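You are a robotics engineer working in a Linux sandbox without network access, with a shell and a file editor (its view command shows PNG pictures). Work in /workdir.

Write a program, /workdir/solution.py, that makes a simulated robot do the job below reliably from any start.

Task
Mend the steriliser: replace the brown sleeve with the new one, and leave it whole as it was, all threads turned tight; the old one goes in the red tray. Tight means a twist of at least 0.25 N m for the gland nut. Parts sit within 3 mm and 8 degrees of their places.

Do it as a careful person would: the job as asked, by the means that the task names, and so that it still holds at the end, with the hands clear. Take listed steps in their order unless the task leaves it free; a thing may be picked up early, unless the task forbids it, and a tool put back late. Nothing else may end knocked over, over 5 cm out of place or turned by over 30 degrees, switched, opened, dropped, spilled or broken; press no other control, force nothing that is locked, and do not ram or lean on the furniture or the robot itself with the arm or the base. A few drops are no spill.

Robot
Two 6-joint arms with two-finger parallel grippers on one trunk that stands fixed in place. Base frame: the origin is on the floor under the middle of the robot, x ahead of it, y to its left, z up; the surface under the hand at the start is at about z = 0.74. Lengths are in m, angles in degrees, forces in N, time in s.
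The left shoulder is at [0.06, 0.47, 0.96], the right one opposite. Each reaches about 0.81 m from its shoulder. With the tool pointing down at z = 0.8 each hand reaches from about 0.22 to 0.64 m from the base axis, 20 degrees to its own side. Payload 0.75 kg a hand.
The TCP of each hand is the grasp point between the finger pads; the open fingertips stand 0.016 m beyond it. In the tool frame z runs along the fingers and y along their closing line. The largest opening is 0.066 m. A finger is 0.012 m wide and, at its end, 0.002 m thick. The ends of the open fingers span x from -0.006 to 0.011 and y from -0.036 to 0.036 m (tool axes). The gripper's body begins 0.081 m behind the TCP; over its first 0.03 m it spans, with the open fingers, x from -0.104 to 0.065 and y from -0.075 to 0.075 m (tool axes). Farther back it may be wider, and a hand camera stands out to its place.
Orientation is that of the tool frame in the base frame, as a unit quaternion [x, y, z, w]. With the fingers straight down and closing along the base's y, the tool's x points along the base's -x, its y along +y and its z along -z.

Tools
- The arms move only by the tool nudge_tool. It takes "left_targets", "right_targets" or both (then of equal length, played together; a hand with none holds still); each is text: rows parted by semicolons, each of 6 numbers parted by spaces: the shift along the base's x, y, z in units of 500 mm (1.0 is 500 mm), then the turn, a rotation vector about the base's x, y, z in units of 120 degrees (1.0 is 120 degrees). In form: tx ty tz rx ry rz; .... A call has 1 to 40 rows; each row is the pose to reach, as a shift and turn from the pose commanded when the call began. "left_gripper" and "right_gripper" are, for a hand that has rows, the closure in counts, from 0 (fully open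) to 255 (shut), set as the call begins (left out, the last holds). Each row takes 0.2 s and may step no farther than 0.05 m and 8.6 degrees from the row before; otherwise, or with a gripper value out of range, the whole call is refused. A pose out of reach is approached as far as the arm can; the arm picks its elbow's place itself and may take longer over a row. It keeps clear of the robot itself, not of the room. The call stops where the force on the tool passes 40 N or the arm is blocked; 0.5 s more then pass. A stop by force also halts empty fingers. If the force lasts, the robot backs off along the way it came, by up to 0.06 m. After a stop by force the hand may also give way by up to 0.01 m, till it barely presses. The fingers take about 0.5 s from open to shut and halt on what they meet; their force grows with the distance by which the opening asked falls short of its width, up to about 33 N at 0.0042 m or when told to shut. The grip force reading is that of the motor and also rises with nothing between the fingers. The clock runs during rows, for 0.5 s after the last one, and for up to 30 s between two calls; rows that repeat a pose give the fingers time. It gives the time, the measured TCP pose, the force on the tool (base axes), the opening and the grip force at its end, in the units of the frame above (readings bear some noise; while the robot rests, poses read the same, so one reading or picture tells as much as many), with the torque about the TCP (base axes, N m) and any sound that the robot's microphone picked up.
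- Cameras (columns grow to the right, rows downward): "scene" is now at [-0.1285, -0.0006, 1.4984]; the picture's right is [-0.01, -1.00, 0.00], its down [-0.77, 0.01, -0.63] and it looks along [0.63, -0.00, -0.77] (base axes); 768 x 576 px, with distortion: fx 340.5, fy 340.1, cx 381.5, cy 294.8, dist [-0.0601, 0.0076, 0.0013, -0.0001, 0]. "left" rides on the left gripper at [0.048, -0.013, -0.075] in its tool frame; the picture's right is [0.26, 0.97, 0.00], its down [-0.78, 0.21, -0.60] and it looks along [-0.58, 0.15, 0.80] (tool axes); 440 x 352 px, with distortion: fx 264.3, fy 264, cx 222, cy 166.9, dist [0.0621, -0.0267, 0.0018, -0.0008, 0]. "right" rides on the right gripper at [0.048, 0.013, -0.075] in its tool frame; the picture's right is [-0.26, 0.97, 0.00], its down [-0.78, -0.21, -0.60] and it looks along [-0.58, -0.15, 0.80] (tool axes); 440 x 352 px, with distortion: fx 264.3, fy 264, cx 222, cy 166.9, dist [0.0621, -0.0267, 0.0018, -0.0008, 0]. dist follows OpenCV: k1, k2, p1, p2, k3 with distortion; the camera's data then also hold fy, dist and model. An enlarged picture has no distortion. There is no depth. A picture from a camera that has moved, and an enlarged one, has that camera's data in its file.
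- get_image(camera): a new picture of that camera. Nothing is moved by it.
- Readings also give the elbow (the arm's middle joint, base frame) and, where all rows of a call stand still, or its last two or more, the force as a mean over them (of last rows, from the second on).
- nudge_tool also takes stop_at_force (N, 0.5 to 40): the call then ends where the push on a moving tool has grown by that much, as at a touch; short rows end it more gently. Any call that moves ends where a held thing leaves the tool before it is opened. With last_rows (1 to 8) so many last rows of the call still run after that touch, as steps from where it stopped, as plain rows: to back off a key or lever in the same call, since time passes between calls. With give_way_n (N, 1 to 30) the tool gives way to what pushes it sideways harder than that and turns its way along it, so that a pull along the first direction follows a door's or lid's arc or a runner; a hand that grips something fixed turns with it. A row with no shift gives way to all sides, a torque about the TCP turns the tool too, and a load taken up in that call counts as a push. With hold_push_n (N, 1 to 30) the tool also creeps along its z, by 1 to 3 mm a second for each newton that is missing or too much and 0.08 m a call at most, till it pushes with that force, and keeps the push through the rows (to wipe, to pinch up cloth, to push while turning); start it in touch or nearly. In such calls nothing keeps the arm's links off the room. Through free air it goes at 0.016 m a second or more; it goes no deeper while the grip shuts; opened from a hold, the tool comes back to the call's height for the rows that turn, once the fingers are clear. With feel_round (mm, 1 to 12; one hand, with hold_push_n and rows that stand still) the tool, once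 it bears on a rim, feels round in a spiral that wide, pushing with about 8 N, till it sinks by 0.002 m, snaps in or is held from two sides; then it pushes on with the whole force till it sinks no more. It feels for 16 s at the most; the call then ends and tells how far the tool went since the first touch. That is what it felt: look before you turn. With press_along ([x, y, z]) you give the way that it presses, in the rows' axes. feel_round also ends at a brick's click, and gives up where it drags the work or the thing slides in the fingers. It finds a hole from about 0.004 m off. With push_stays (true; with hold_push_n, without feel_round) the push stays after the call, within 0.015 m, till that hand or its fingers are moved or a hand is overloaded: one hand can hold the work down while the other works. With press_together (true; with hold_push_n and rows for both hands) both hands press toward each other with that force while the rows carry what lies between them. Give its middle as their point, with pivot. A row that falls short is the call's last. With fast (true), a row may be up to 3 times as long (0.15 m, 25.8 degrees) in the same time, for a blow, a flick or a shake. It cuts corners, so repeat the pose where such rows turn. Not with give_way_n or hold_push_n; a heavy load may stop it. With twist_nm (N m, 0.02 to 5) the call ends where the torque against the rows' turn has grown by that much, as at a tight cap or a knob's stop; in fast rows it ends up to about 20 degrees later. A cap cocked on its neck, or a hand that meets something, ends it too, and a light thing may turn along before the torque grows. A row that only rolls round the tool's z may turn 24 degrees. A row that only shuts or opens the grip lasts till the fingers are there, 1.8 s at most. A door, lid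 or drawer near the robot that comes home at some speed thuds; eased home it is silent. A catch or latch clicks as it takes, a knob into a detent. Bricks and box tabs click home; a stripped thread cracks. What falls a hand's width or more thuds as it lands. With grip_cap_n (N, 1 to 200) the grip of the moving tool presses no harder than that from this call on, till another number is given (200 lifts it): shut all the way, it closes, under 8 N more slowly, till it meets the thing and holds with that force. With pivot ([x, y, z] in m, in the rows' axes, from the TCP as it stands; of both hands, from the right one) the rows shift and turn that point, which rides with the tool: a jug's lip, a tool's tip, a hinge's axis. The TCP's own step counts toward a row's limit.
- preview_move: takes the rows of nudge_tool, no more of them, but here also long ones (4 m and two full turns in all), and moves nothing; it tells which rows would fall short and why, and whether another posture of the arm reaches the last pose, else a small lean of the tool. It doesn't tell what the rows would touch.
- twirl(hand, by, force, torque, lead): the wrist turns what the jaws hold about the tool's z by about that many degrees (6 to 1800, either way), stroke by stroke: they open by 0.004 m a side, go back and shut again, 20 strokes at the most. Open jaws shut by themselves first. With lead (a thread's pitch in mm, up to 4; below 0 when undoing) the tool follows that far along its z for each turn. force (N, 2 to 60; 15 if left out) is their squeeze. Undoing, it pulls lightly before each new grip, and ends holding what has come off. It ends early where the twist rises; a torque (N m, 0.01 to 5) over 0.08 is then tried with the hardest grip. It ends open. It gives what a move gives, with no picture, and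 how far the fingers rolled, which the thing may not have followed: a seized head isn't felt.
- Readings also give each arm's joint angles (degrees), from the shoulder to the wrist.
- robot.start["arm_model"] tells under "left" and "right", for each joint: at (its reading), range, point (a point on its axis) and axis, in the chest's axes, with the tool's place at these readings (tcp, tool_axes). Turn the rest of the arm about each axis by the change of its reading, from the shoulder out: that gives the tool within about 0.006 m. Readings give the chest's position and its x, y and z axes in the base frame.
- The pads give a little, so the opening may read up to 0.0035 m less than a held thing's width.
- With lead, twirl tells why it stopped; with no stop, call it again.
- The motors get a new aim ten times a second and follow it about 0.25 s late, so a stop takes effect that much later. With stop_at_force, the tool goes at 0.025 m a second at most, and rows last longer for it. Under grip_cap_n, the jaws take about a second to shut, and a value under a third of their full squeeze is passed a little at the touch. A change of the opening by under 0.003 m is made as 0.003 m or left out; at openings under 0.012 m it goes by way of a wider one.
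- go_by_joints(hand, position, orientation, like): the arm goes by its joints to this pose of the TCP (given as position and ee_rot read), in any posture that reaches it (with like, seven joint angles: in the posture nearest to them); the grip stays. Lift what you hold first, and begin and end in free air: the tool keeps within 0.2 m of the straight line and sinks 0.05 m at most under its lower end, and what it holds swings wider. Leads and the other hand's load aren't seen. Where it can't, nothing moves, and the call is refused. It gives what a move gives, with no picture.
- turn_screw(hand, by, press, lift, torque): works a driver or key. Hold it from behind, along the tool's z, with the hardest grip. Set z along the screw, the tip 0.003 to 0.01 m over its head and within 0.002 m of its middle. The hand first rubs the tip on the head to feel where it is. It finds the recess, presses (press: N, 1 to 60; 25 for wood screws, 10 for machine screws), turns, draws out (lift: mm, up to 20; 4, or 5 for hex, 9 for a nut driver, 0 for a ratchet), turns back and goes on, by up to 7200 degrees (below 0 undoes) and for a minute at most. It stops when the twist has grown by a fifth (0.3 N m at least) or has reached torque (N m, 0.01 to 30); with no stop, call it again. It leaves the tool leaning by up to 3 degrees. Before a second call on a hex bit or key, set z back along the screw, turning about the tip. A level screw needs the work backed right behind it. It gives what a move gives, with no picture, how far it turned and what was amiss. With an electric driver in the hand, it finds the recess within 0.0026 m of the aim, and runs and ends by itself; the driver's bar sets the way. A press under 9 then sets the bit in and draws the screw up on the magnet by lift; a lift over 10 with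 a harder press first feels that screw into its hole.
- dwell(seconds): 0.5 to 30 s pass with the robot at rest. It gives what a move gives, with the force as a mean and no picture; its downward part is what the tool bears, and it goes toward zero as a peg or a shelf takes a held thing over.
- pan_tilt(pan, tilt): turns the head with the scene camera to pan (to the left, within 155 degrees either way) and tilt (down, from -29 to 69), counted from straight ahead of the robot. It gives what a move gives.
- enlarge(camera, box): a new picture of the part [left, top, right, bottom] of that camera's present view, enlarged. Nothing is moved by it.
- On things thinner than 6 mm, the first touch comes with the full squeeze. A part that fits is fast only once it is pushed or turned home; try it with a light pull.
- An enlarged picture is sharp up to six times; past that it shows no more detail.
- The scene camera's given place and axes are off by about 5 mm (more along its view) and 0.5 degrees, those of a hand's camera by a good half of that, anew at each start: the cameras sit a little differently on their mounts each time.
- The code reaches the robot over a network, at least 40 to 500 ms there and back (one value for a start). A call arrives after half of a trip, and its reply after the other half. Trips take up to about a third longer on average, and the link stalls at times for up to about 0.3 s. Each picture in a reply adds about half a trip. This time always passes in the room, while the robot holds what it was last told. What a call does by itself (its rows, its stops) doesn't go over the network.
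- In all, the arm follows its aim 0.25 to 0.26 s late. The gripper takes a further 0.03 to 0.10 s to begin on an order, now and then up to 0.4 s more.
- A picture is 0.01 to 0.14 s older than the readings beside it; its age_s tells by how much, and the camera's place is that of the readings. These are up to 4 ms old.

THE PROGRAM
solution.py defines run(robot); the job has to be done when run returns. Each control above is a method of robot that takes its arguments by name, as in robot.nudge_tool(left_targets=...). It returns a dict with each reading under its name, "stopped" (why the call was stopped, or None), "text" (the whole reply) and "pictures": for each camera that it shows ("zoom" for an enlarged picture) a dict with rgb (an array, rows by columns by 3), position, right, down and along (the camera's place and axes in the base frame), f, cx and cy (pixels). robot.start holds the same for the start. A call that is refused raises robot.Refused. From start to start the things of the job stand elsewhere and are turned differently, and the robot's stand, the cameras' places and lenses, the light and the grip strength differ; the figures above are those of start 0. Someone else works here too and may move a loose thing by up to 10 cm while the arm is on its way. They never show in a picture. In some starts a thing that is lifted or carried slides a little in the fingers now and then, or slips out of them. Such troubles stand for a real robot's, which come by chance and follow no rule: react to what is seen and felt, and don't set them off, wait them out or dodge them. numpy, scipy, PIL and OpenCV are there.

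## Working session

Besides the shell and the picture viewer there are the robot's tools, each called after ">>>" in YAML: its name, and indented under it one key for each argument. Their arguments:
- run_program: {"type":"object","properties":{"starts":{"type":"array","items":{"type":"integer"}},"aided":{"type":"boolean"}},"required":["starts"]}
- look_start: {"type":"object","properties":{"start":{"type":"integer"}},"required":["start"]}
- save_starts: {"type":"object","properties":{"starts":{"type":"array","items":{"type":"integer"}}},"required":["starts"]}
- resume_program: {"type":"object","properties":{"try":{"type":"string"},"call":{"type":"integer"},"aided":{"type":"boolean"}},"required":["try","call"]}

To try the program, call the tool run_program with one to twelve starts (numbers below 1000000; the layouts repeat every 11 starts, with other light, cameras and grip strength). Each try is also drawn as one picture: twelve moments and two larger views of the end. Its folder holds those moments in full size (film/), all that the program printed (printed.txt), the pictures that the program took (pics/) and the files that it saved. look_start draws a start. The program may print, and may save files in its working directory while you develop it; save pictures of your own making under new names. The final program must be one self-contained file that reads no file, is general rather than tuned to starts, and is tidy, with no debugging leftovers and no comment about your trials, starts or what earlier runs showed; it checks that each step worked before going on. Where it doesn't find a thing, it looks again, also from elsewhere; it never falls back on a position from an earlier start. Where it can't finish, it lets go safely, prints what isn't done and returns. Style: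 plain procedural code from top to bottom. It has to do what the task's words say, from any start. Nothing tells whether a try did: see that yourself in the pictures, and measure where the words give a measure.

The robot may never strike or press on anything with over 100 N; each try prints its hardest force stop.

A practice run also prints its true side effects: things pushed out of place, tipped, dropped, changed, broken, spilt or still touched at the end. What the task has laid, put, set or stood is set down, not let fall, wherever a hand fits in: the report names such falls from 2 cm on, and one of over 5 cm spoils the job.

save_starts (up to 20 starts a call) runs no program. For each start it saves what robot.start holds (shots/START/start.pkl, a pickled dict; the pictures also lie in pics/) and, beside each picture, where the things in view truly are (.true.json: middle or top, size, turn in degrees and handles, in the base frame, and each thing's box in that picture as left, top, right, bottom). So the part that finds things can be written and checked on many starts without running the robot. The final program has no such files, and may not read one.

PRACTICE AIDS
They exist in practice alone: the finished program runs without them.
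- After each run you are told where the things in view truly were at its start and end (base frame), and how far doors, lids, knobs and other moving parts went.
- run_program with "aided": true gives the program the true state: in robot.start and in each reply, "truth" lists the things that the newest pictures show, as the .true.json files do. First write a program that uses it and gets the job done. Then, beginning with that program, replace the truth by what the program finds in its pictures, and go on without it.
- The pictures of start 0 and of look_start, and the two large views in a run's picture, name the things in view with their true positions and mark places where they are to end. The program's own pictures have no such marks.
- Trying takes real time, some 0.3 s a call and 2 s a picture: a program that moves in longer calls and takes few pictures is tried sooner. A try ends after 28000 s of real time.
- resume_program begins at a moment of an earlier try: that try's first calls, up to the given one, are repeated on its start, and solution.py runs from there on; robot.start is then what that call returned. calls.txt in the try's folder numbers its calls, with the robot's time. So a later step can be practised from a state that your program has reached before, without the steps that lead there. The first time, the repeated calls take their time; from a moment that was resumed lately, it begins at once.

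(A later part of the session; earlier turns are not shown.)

```bash
cd /workdir; ls; ls src dev runs | head -120; wc -l src/*.py; cat src/p1_geom.py
```

```text
boxpnp.py
build.py
dev
last.sh
mont.py
pics
pics.sh
runs
shots
solution.py
src
src_old1
src_old2
start0
vm.py
dev:
V.pkl
V2.pkl
base0.py
e1.py
e2.py
edge.py
h.py
kin.py
lib.py
m1.py
m10.py
m11.py
m12.py
m13.py
m14.py
m15.py
m16.py
m17.py
m18.py
m2.py
m20.py
m3.py
m4.py
m5.py
m6.py
m7.py
m8.py
m9.py
plot.py
t1.py
t10.py
t11.py
t12.py
t2.py
t3.py
t4.py
t5.py
t6.py
t7.py
t8.py
t9.py
vis0.py

runs:
002_start1
003_start0
005_start0
005_start1
006_start2
007_start2
008_start2
009_start2
010_start2
011_start2
012_start2
012_start3
013_start0
013_start8
014_start0
015_start0
016_start2
017_start2
018_start2
019_start2
020_start2
021_start2
022_start2
023_start2
024_start2
025_start2
026_start2
027_start11
027_start12
027_start13
027_start14
027_start15
027_start16
027_start17
027_start18
027_start19
027_start20
027_start21

src:
dbg.py
p1_geom.py
p2_shapes.py
p3_vision.py
p4_motion.py
p5_survey.py
   48 src/dbg.py
  205 src/p1_geom.py
  205 src/p2_shapes.py
  187 src/p3_vision.py
  134 src/p4_motion.py
  166 src/p5_survey.py
  945 total
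"""Replace the sleeve of a UV steriliser with two camera-guided arms.

All poses are 4x4 matrices in the board frame: the origin lies on the work
board under the steriliser's axis, x points away from the robot, z points up.
"""
import cv2
import numpy as np
from scipy.optimize import least_squares
from scipy.spatial import ConvexHull
from scipy.spatial.transform import Rotation

HANDS = ("left", "right")
JOINTS = [0, 1, 3, 4, 5, 6]
UP = np.array([0.0, 0.0, 1.0])
LEVER = np.array([1, 1, 1, 0.15, 0.15, 0.15])     # weighs turns against shifts
BOARD_HEIGHT = 0.75

S = {}      # all that the program has measured so far


class Trouble(Exception):
    """A step could not be done or did not check out."""


# ------------------------------------------------------------------ geometry

def unit(v):
    return v / np.maximum(np.linalg.norm(v, axis=-1, keepdims=True), 1e-12)


def norm(v):
    return float(np.linalg.norm(v))


def rot(vector):
    return cv2.Rodrigues(np.asarray(vector, float))[0]


def rotvec(R):
    return Rotation.from_matrix(R[:3, :3]).as_rotvec()


def pose(p=(0, 0, 0), R=None):
    T = np.eye(4)
    T[:3, 3] = p
    if R is not None:
        T[:3, :3] = R
    return T


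def small(x):
    """The pose made of a shift x[:3] and a rotation vector x[3:]."""
    return pose(x[:3], rot(x[3:6]))


def inv(T):
    return pose(-T[:3, :3].T @ T[:3, 3], T[:3, :3].T)


def carry(T, points):
    return np.asarray(points) @ T[:3, :3].T + T[:3, 3]


def raised(T, height):
    return pose((0, 0, height)) @ T


def gap(A, B):
    """Shift and rotation vector, in the outer frame, that lead from A to B."""
    return np.r_[B[:3, 3] - A[:3, 3], rotvec(B[:3, :3] @ A[:3, :3].T)]


def between(A, B, share):
    g = gap(A, B) * share
    return pose(A[:3, 3] + g[:3], rot(g[3:]) @ A[:3, :3])


def squared_up(R):
    u, _, vt = np.linalg.svd(np.asarray(R, float))
    return u @ vt


def pointing(yaw, pitch, roll=0.0):
    """Tool axes: pitch 0 points down, pitch 90 points level along yaw."""
    lean = Rotation.from_euler("ZY", [yaw, -pitch], degrees=True).as_matrix()
    return lean @ np.diag([-1.0, 1.0, -1.0]) @ rot(UP * np.radians(roll))


def swing(a, b):
    """The shortest rotation that takes direction a to direction b."""
    axis = np.cross(a, b)
    return rot(unit(axis) * np.arctan2(norm(axis), np.dot(a, b)))


def tilt(T):
    return float(np.degrees(np.arccos(np.clip(T[2, 2], -1, 1))))


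def heading(v):
    return float(np.degrees(np.arctan2(v[1], v[0])))


# ---------------------------------------------------------------- kinematics

def read_arm_models(start):
    chest = pose(start["chest position"], squared_up(np.array(start["chest axes"]).T))
    for hand in HANDS:
        m = start["arm_model"][hand]
        S[hand] = dict(
            zero=np.radians(np.array(m["at"])[JOINTS]),
            limits=np.radians(np.array(m["range"])[JOINTS]),
            points=carry(chest, np.array(m["point"])[JOINTS]),
            axes=unit(np.array(m["axis"])[JOINTS]) @ chest[:3, :3].T,
            tool=chest @ pose(m["tcp"], squared_up(np.array(m["tool_axes"]).T)),
            offsets=np.zeros(6), mount=np.zeros(6), stand=np.zeros(6), sightings=[],
            slack=np.radians([0.13, 1.0, 0.35, 0.05, 0.08, 0.1]), sag=np.zeros(6), holds=None)
    take_reading(start)
    for hand in HANDS:
        S[hand]["aim"] = joints(hand)


def chain(hand, q):
    """Tool pose (base frame) and Jacobian for joint angles q."""
    arm = S[hand]
    T, axes, points = np.eye(4), [], []
    for axis, point, angle in zip(arm["axes"], arm["points"], q - arm["zero"]):
        axes.append(T[:3, :3] @ axis)
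        points.append(carry(T, point))
        R = rot(axis * angle)
        T = T @ pose(point - R @ point, R)
    T = T @ arm["tool"]
    axes = np.array(axes)
    return T, np.vstack([np.cross(axes, T[:3, 3] - np.array(points)).T, axes.T])


def take_reading(reply):
    """Note a reply; the joint angles are sharpened by the finer reading of the tool."""
    S["reading"] = reply
    for hand in HANDS:
        q = np.radians(np.array(reply[hand + "_joint angles"])[JOINTS])
        read = pose(reply[hand + "_position"], Rotation.from_quat(reply[hand + "_ee_rot"]).as_matrix())
        T, J = chain(hand, q)
        J, error = J * LEVER[:, None], gap(T, read) * LEVER
        S[hand].update(q=q + np.linalg.solve(J.T @ J + np.eye(6) * 3e-4, J.T @ error), read=read)


def joints(hand):
    return S[hand]["q"]


def footing(hand):
    """The base frame as this arm's calibration places it."""
    return small(S[hand]["stand"]) @ S["board"]


def true_pose(hand, q):
    return footing(hand) @ chain(hand, q + S[hand]["offsets"])[0]


def tool(hand):
    return true_pose(hand, joints(hand))


def solve(hand, target, q):
    """Joint readings near q that put the tool truly at target, or None."""
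    arm = S[hand]
    goal = inv(footing(hand)) @ target
    for _ in range(40):
        T, J = chain(hand, q + arm["offsets"])
        error, J = gap(T, goal) * LEVER, J * LEVER[:, None]
        if norm(error) < 2e-5:
            low, high = (arm["limits"] + np.radians([3, -3])).T
            bent = min(q[2], q[2] + arm["offsets"][2]) > np.radians(17)
            return q if bent and (q > low).all() and (q < high).all() else None
        step = np.linalg.solve(J.T @ J + np.eye(6) * 2e-6, J.T @ error)
        q = q + step * min(1.0, 0.35 / np.abs(step).max())
    return None


def posture(hand, target):
    """The plain elbow-up posture that reaches target, or None."""
    arm = S[hand]
    goal = inv(footing(hand)) @ target
    wrist = goal[:3, 3] - 0.2 * goal[:3, 2]
    if norm(wrist - arm["points"][1]) > 0.615:
        return None
    waist = np.radians(heading(wrist - arm["points"][1])) * np.sign(arm["axes"][0][2])
    q = np.array([waist, 0.2, 1.4, 0.0, 0.0, 0.0])
    axes = chain(hand, q)[1][3:].T
    along = np.sign(axes[3] @ chain(hand, q)[0][:3, 2]) * axes[3]
    bend = np.cross(along, goal[:3, 2])
    way = 1.0 if axes[4] @ bend > 0 else -1.0
    q[4] = way * np.arctan2(norm(bend), along @ goal[:3, 2])
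    q[3] = np.arctan2(way * np.cross(axes[4], bend) @ axes[3], way * axes[4] @ bend)
    T, J = chain(hand, q)
    q[5] = gap(T, goal)[3:] @ J[3:, 5]
    return solve(hand, target, q)


def shoulder(hand):
    return carry(S["board"], S[hand]["points"][1])


def reach_heading(hand, point):
    return heading(np.asarray(point) - shoulder(hand))
```

```bash
cd /workdir; cat src/p2_shapes.py src/p3_vision.py
```

```text
# -------------------------------------------------------------------- shapes
# A shape lists solid drums (x, y, radius, low, high), circles (x, y, radius,
# height), drums whose outline shows, rings (x, y, radius, height, thickness),
# straight edges and convex solids. A part's origin is the middle of its foot.

def shape_of(**lists):
    return dict(dict(drums=[], circles=[], outlines=[], rings=[], lines=[], hulls=[]), **lists)


def turned(drums, circles=(), outlines=None, rings=(), at=(0.0, 0.0)):
    lists = dict(drums=drums, circles=circles, outlines=drums if outlines is None else outlines, rings=rings)
    return shape_of(**{key: [at + item for item in items] for key, items in lists.items()})


def faces(corners):
    return np.unique(ConvexHull(np.array(corners)).equations.round(7), axis=0)


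def box(xs, ys, zs):
    return [[x, y, z] for x in xs for y in ys for z in zs]


def block(x, half_x, half_y, low, high, corner):
    lines = []
    for s in (1, -1):
        lines.append(([x + s * half_x, corner - half_y, high], [x + s * half_x, half_y - corner, high]))
        lines.append(([x - half_x + corner, s * half_y, high], [x + half_x - corner, s * half_y, high]))
    return shape_of(lines=lines, hulls=[faces(box((x - half_x, x + half_x), (-half_y, half_y), (low, high)))])


def joined(*shapes):
    return {key: sum((s[key] for s in shapes), []) for key in shapes[0]}


LAMP_CUP = (-0.075, 0.175)
TRAY_OFFSET = (-0.030, -0.195)
TABLE = -0.01
TRAY_FLOOR = 0.004

SLEEVE = turned([(0.0065, 0, 0.005), (0.0115, 0.005, 0.146)], [(0.0065, 0), (0.0115, 0.005), (0.0115, 0.146)],
                [(0.0115, 0.006, 0.124), (0.0115, 0.132, 0.145)], [(0.0135, 0.128, 0.0022)])
SHAPES = {
    "board": joined(
        block(-0.045, 0.1495, 0.2495, TABLE, 0.0, 0.015),
        turned([(0.018, 0, 0.059)], [(0.018, 0), (0.0117, 0.059)], at=LAMP_CUP),
        turned([(0.018, 0, 0.059)], [(0.018, 0), (0.0118, 0.059)], at=(0.015, 0.150)),
        turned([(0.018, 0, 0.016)], outlines=[], at=(0.0, -0.11)),
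        turned([(0.018, 0, 0.016)], outlines=[], at=(-0.08, -0.11))),
    "chamber": joined(
        block(0, 0.0492, 0.0643, 0.0, 0.0112, 0.004),
        turned([(0.025, 0.012, 0.124), (0.018, 0.124, 0.143)],
               [(0.025, 0.012), (0.025, 0.124), (0.018, 0.128), (0.0172, 0.145), (0.014, 0.145), (0.0125, 0.143)],
               [(0.025, 0.016, 0.122), (0.018, 0.129, 0.143)]),
        turned([(0.008, 0.1, 0.11)], outlines=[], at=(0.0, 0.043))),
    "tray": dict(block(0, 0.0992, 0.0443, 0.0, 0.029, 0.01), hulls=[]),
    "old sleeve": SLEEVE,
    "new sleeve": SLEEVE,
    "nut": turned([(0.0226, 0, 0.017), (0.0167, 0.017, 0.025)], [(0.0226, 0), (0.0226, 0.017), (0.0128, 0.026)]),
    "lamp": turned([(0.0075, 0.003, 0.132), (0.014, 0.132, 0.148)],
                   [(0.0045, 0), (0.0075, 0.003), (0.0075, 0.010), (0.014, 0.1325), (0.0135, 0.148)]),
    "cover": turned([(0.021, 0, 0.031)], [(0.021, 0), (0.019, 0.033)]),
}
# Height of each part's foot when it is fitted to the chamber.
SEATS = {"old sleeve": 0.019, "new sleeve": 0.019, "nut": 0.137, "lamp": 0.033, "cover": 0.154}
# Greatest radius and length of each part.
SIZES = {"old sleeve": (0.0155, 0.146), "new sleeve": (0.0155, 0.146), "nut": (0.0225, 0.026),
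         "lamp": (0.014, 0.148), "cover": (0.021, 0.033)}


def finger_corners(opening):
    return [[[x, s * (opening / 2 + y), z] for z, xs, ys in (
        (0.016, (-0.006, 0.007), (0, 0.003)), (-0.040, (-0.033, 0.029), (0.012, 0.034)),
        (-0.081, (-0.022, 0.022), (0, 0.034))) for x in xs for y in ys] for s in (1, -1)]


# Corner points (tool frame) of the gripper's body, its bracket, its camera and the wrist.
BODY = [box((-0.04, 0.04), (-0.075, 0.075), (-0.081, -0.15)), box((-0.104, 0), (-0.04, 0.04), (-0.081, -0.14)),
        box((0, 0.068), (-0.04, 0.04), (-0.062, -0.12)), box((-0.045, 0.045), (-0.045, 0.045), (-0.15, -0.25))]
BODY_HULLS = [faces(corners) for corners in BODY]


def finger_hulls(opening):
    return [faces(corners) for corners in finger_corners(max(opening, 0.0))]


def hidden(points, eye, shape):
    """Which points the shape's solids hide from the eye (all in its frame)."""
    sight = eye - points
    out = np.zeros(len(points), bool)
    skin = 0.0003
    for x, y, radius, low, high in shape["drums"]:
        p, d = points[:, :2] - (x, y), sight[:, :2]
        a, b = (d * d).sum(1) + 1e-15, (p * d).sum(1)
        square = b * b - a * ((p * p).sum(1) - (radius - skin) ** 2)
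        root = np.sqrt(np.maximum(square, 0))
        ends = (np.array([[low + skin], [high - skin]]) - points[:, 2]) / (sight[:, 2] + 1e-12)
        enter = np.maximum(np.maximum((-b - root) / a, ends.min(0)), 0)
        leave = np.minimum(np.minimum((-b + root) / a, ends.max(0)), 1)
        out |= (square > 0) & (enter < leave)
    for planes in shape["hulls"]:
        slope = sight @ planes[:, :3].T + 1e-12
        cut = -(points @ planes[:, :3].T + planes[:, 3] + skin) / slope
        out |= np.where(slope < 0, cut, 0).max(1).clip(0) < np.where(slope > 0, cut, 1).min(1).clip(max=1)
    return out


def line_points(a, b, spacing):
    a, b = np.array(a), np.array(b)
    n = int(np.clip(norm(b - a) / spacing, 2, 60))
    return a + (b - a) * (np.arange(n)[:, None] + 0.5) / n, np.tile(unit(b - a), (n, 1))


def circle_points(x, y, radius, height, spacing):
    t = np.linspace(0, 2 * np.pi, int(np.clip(7 * radius / spacing, 12, 90)), endpoint=False)
    return np.c_[x + radius * np.cos(t), y + radius * np.sin(t), 0 * t + height], np.c_[-np.sin(t), np.cos(t), 0 * t]


def edges(shape, eye, spacing):
    """Points on the shape's edges that the eye sees, and the edges' directions."""
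    found = [line_points(a, b, spacing) for a, b in shape["lines"]]
    found += [circle_points(*circle, spacing) for circle in shape["circles"]]
    for x, y, radius, low, high in shape["outlines"]:
        to_eye = np.r_[eye[:2] - (x, y), 0]
        k = min(radius / max(norm(to_eye), 1e-6), 0.99)
        for s in (1, -1):
            foot = radius * (k * unit(to_eye) + s * np.sqrt(1 - k * k) * np.cross(UP, unit(to_eye))) + (x, y, 0)
            found.append(line_points(foot + UP * low, foot + UP * high, spacing))
    for x, y, radius, height, thickness in shape["rings"]:
        points, tangents = circle_points(x, y, radius, height, spacing)
        across = thickness * unit(np.cross(tangents, eye - points))
        found += [(points + across, tangents), (points - across, tangents)]
    points, tangents = (np.vstack(column) for column in zip(*found))
    seen = ~hidden(points, eye, shape)
    return points[seen], tangents[seen]


def skin_points(shape):
    """Points all over what stands out of a shape."""
    found = [line_points(a, b, 0.008) for a, b in shape["lines"] if a[2] > 0]
    for x, y, radius, low, high in shape["drums"]:
        heights = np.linspace(low, high, int((high - low) / 0.012) + 2)
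        found += [circle_points(x, y, radius, z, 0.008) for z in heights] + [circle_points(x, y, 0.005, high, 1)]
    return np.vstack([points for points, _ in found])


SKINS = {name: skin_points(shape) for name, shape in SHAPES.items()}


# ------------------------------------------------------------ where things are
# Each known thing rides on a parent: a hand, another thing, or the room (None).

def frame(name):
    if name is None:
        return np.eye(4)
    if name in HANDS:
        return tool(name)
    parent, P = S["things"][name]
    return frame(parent) @ P


def note(name, parent, T):
    S["things"][name] = (parent, inv(frame(parent)) @ T)


def parent_of(name):
    return S["things"][name][0] if name in S["things"] else "unknown"


def riders(name):
    return [other for other, (parent, _) in S["things"].items() if parent == name]


def family(name):
    return [name] + [member for rider in riders(name) for member in family(rider)]


def load(hand):
    """The name of what the hand holds, or None."""
    return next(iter(riders(hand)), None)


def at_rest(but=()):
    return [name for name in S["things"] if name not in but and parent_of(name) not in HANDS]


def placed(names, origin=None):
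    return [(SHAPES[name], inv(frame(origin)) @ frame(name)) for name in names]


def obstacles(but=()):
    return np.vstack([carry(frame(name), SKINS[name]) for name in at_rest(but)])


def ground(points):
    """Height of the surface under these points."""
    points = np.asarray(points, float)
    height = np.full(points.shape[:-1], TABLE)
    for name, middle, half, top in (("board", (-0.045, 0), (0.15, 0.25), 0.0),
                                    ("tray", (0, 0), (0.1, 0.045), TRAY_FLOOR),
                                    ("chamber", (0, 0), (0.05, 0.065), 0.012)):
        P = frame(name)
        height = np.where((np.abs(carry(inv(P), points)[..., :2] - middle) < half).all(-1), top + P[2, 3], height)
    return height


# -------------------------------------------------------------------- vision

def make_view(picture, camera):
    """A picture with its lens, its true pose and the hands that may block it."""
    read = pose(picture["position"], squared_up(np.array([picture[k] for k in ("right", "down", "along")]).T))
    view = dict(camera=camera, rgb=picture["rgb"], read=read,
                focal=np.array([picture["f"], picture.get("fy", picture["f"])]),
                centre=np.array([picture["cx"], picture["cy"]]) - 0.5,
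                dist=np.array(picture.get("dist", np.zeros(5)), float),
                hands=[(shape_of(hulls=finger_hulls(opening(h) - 0.002) + BODY_HULLS * (h != camera)), tool(h))
                       for h in HANDS])
    view["smooth"] = cv2.GaussianBlur(16 * np.sqrt(view["rgb"].astype(np.float32) + 4), (0, 0), 0.9)
    if camera == "scene":
        view["pose"] = S["board"] @ read @ S["head"]
    else:
        view["joints"] = joints(camera)
        view["eye"] = inv(S[camera]["read"]) @ read
        view["pose"] = tool(camera) @ view["eye"] @ small(S[camera]["mount"])
    keep(view)  #dbg
    return view


def picture(camera):
    reply = S["robot"].get_image(camera=camera)
    told(reply)  #dbg
    view = make_view(reply["pictures"][camera], camera)
    S["lens", camera] = view
    return view


def lens_now(camera):
    """The camera's whole field of view from where it is now."""
    lens = dict(S["lens", camera], hands=[])
    if camera != "scene":
        lens["pose"] = tool(camera) @ lens["eye"] @ small(S[camera]["mount"])
    return lens


def close_up(camera, points, margin=0.02):
    """An enlarged picture that shows the given points."""
    lens = lens_now(camera)
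    points = np.atleast_2d(points)
    pixels = project(lens, points)
    size = np.array(lens["rgb"].shape[1::-1])
    spare = margin * lens["focal"][0] / norm(points.mean(0) - lens["pose"][:3, 3])
    share = np.clip(((np.ptp(pixels, axis=0) + 2 * spare) / size).max(), 1 / 6, 0.95)
    half = share * size / 2
    middle = np.clip((pixels.min(0) + pixels.max(0)) / 2, half, size - half)
    reply = S["robot"].enlarge(camera=camera, box=[int(v) for v in np.r_[middle - half, middle + half]])
    told(reply)  #dbg
    return make_view(reply["pictures"]["zoom"], camera)


def to_pixels(view, local):
    depth = np.maximum(local[..., 2], 1e-3)
    x, y = local[..., 0] / depth, local[..., 1] / depth
    k1, k2, p1, p2, _ = view["dist"]
    r2 = np.minimum(x * x + y * y, 2.5)
    gain = 1 + k1 * r2 + k2 * r2 * r2
    bent = np.stack([x * gain + 2 * p1 * x * y + p2 * (r2 + 2 * x * x),
                     y * gain + 2 * p2 * x * y + p1 * (r2 + 2 * y * y)], -1)
    return view["centre"] + view["focal"] * bent


def project(view, points):
    return to_pixels(view, carry(inv(view["pose"]), points))


def at_height(view, pixel, height):
    """The point at this height that the pixel shows."""
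    K = np.array([[view["focal"][0], 0, view["centre"][0]], [0, view["focal"][1], view["centre"][1]], [0, 0, 1]])
    xy = cv2.undistortPoints(np.array([[pixel]], float), K, view["dist"])[0, 0]
    ray, eye = view["pose"][:3, :3] @ np.r_[xy, 1], view["pose"][:3, 3]
    return eye + ray * (height - eye[2]) / ray[2]


def inside(view, pixels, border=3):
    return (pixels > border).all(-1) & (pixels < np.array(view["rgb"].shape[1::-1]) - 1 - border).all(-1)


def visible_edges(view, things, T, blockers):
    """Edge points of things (shape, pose) under the common pose T that this view shows."""
    eye = view["pose"][:3, 3]
    scale = view["focal"][0] / norm(eye - (T @ things[0][1])[:3, 3])
    placed = [(shape, T @ P) for shape, P in things]
    points, tangents = [], []
    for i, (shape, P) in enumerate(placed):
        p, t = edges(shape, carry(inv(P), eye), max(5 / scale, 0.0008))
        p, t = carry(P, p), t @ P[:3, :3].T
        seen = inside(view, project(view, p))
        for other, Q in placed[:i] + placed[i + 1:] + blockers + view["hands"]:
            seen &= ~hidden(carry(inv(Q), p), carry(inv(Q), eye), other)
        points.append(p[seen])
        tangents.append(t[seen])
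    points, tangents = np.vstack(points), np.vstack(tangents)
    pixels = project(view, points)
    along = unit(project(view, points + 2e-4 * tangents) - pixels)
    return points, pixels, np.c_[along[:, 1], -along[:, 0]], scale


def nearest_edges(view, pixels, normals, reach):
    """How far along each normal the likeliest edge lies, and how clear it is."""
    steps = np.arange(-np.ceil(2 * reach) - 1, np.ceil(2 * reach) + 2) / 2
    total = 0
    for side in (-2, 0, 2):
        at = (pixels + side * normals[:, ::-1] * (-1, 1))[:, None] + steps[None, :, None] * normals[:, None]
        total = total + cv2.remap(view["smooth"], at.astype(np.float32), None, cv2.INTER_LINEAR,
                                  borderMode=cv2.BORDER_REPLICATE)
    slope = np.sqrt((((total[:, 2:] - total[:, :-2]) / 3) ** 2).mean(2))
    peaks = np.where((slope[:, 1:-1] >= slope[:, :-2]) & (slope[:, 1:-1] >= slope[:, 2:]), slope[:, 1:-1], 0)
    steps = steps[2:-2]
    best = np.argmax(np.sqrt(peaks) * np.exp(-(steps / reach) ** 2), 1)
    rows = np.arange(len(best))
    a, b, c = (slope[rows, best + k] for k in range(3))
    fine = np.clip(0.5 * (a - c) / np.minimum(a - 2 * b + c, -1e-6), -1, 1)
    return steps[best] + fine / 2, np.clip((peaks[rows, best] - 0.8) / 3, 0, 1)


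def fit(things, views, T, prior, reaches, blockers=()):
    """Move pose T till the things' edges lie on those in the views.

    prior(T) gives residuals for what else is known; reaches are the search
    widths in metres. Returns the pose and the share of edges that were found.
    """
    share = 0.0
    for reach in reaches:
        matches = []
        for view in views:
            points, pixels, normals, scale = visible_edges(view, things, T, list(blockers))
            if len(points) > 5:
                width = float(np.clip(reach * scale, 2.5, 40))
                shift, weight = nearest_edges(view, pixels, normals, width)
                matches.append((view, carry(inv(T), points), pixels + shift[:, None] * normals,
                                normals, weight, max(width / 5, 0.6), max(1.0, 0.0004 * scale)))
        if not matches:
            return T, 0.0

        def misses(P):
            return [((project(m[0], carry(P, m[1])) - m[2]) * m[3]).sum(1) for m in matches]

        def residuals(x):
            P = T @ small(x)
            parts = [m[4] * np.sign(r) * np.sqrt(np.log1p((r / m[5]) ** 2)) for m, r in zip(matches, misses(P))]
            return np.concatenate(parts + [prior(P)])

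        T = T @ small(least_squares(residuals, np.zeros(6), x_scale=[1e-3] * 3 + [1e-2] * 3, max_nfev=15).x)
        share = np.concatenate([(np.abs(r) < m[6]) * m[4] for m, r in zip(matches, misses(T))]).mean()
    drawn(things, views, T, blockers, share)  #dbg
    return T, float(share)


def near(P, shift, degrees, about=None):
    """A prior: the pose lies about so far from P, counted in the frame about."""
    about = pose(P[:3, 3]) if about is None else about
    spread = np.r_[np.broadcast_to(shift, 3), np.radians(np.broadcast_to(degrees, 3))]
    before, after = inv(about), inv(P) @ about
    return lambda T: gap(np.eye(4), before @ T @ after) / spread


def edge_maps(view, blur):
    """Edge strength in eight directions, above that of the surroundings."""
    dx, dy = (cv2.Sobel(view["smooth"], -1, a, b) / 8 for a, b in ((1, 0), (0, 1)))
    maps = []
    for angle in np.arange(8) * np.pi / 8:
        strength = np.minimum(np.sqrt(((dx * np.cos(angle) + dy * np.sin(angle)) ** 2).mean(2)), 6).astype(np.float32)
        maps.append(cv2.GaussianBlur(strength, (0, 0), blur) - cv2.GaussianBlur(strength, (0, 0), 5 * blur))
    return np.array(maps)


def edge_scores(view, maps, pixels, normals):
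    bins = np.round(np.arctan2(normals[..., 1], normals[..., 0]) * 8 / np.pi).astype(int) % 8
    ok = inside(view, pixels)
    at = np.round(pixels * ok[..., None]).astype(int)
    return maps[bins, at[..., 1], at[..., 0]] * ok


def blobs(view, colour):
    """Middles and areas of the red or blue patches in a view, largest first."""
    rgb = cv2.GaussianBlur(view["rgb"], (0, 0), 1.0).astype(float)
    cast = np.median(rgb.reshape(-1, 3), axis=0) + 1
    r, g, b = np.moveaxis(rgb * cast.mean() / cast, -1, 0)
    mask = (r > 1.9 * np.maximum(g, b) + 8) if colour == "red" else (b > 1.6 * r + 8) & (b > 1.15 * g)
    _, _, stats, middles = cv2.connectedComponentsWithStats(mask.astype(np.uint8))
    order = 1 + np.argsort(-stats[1:, 4])
    return [(middles[i], stats[i, 4]) for i in order if stats[i, 4] > 8]
```

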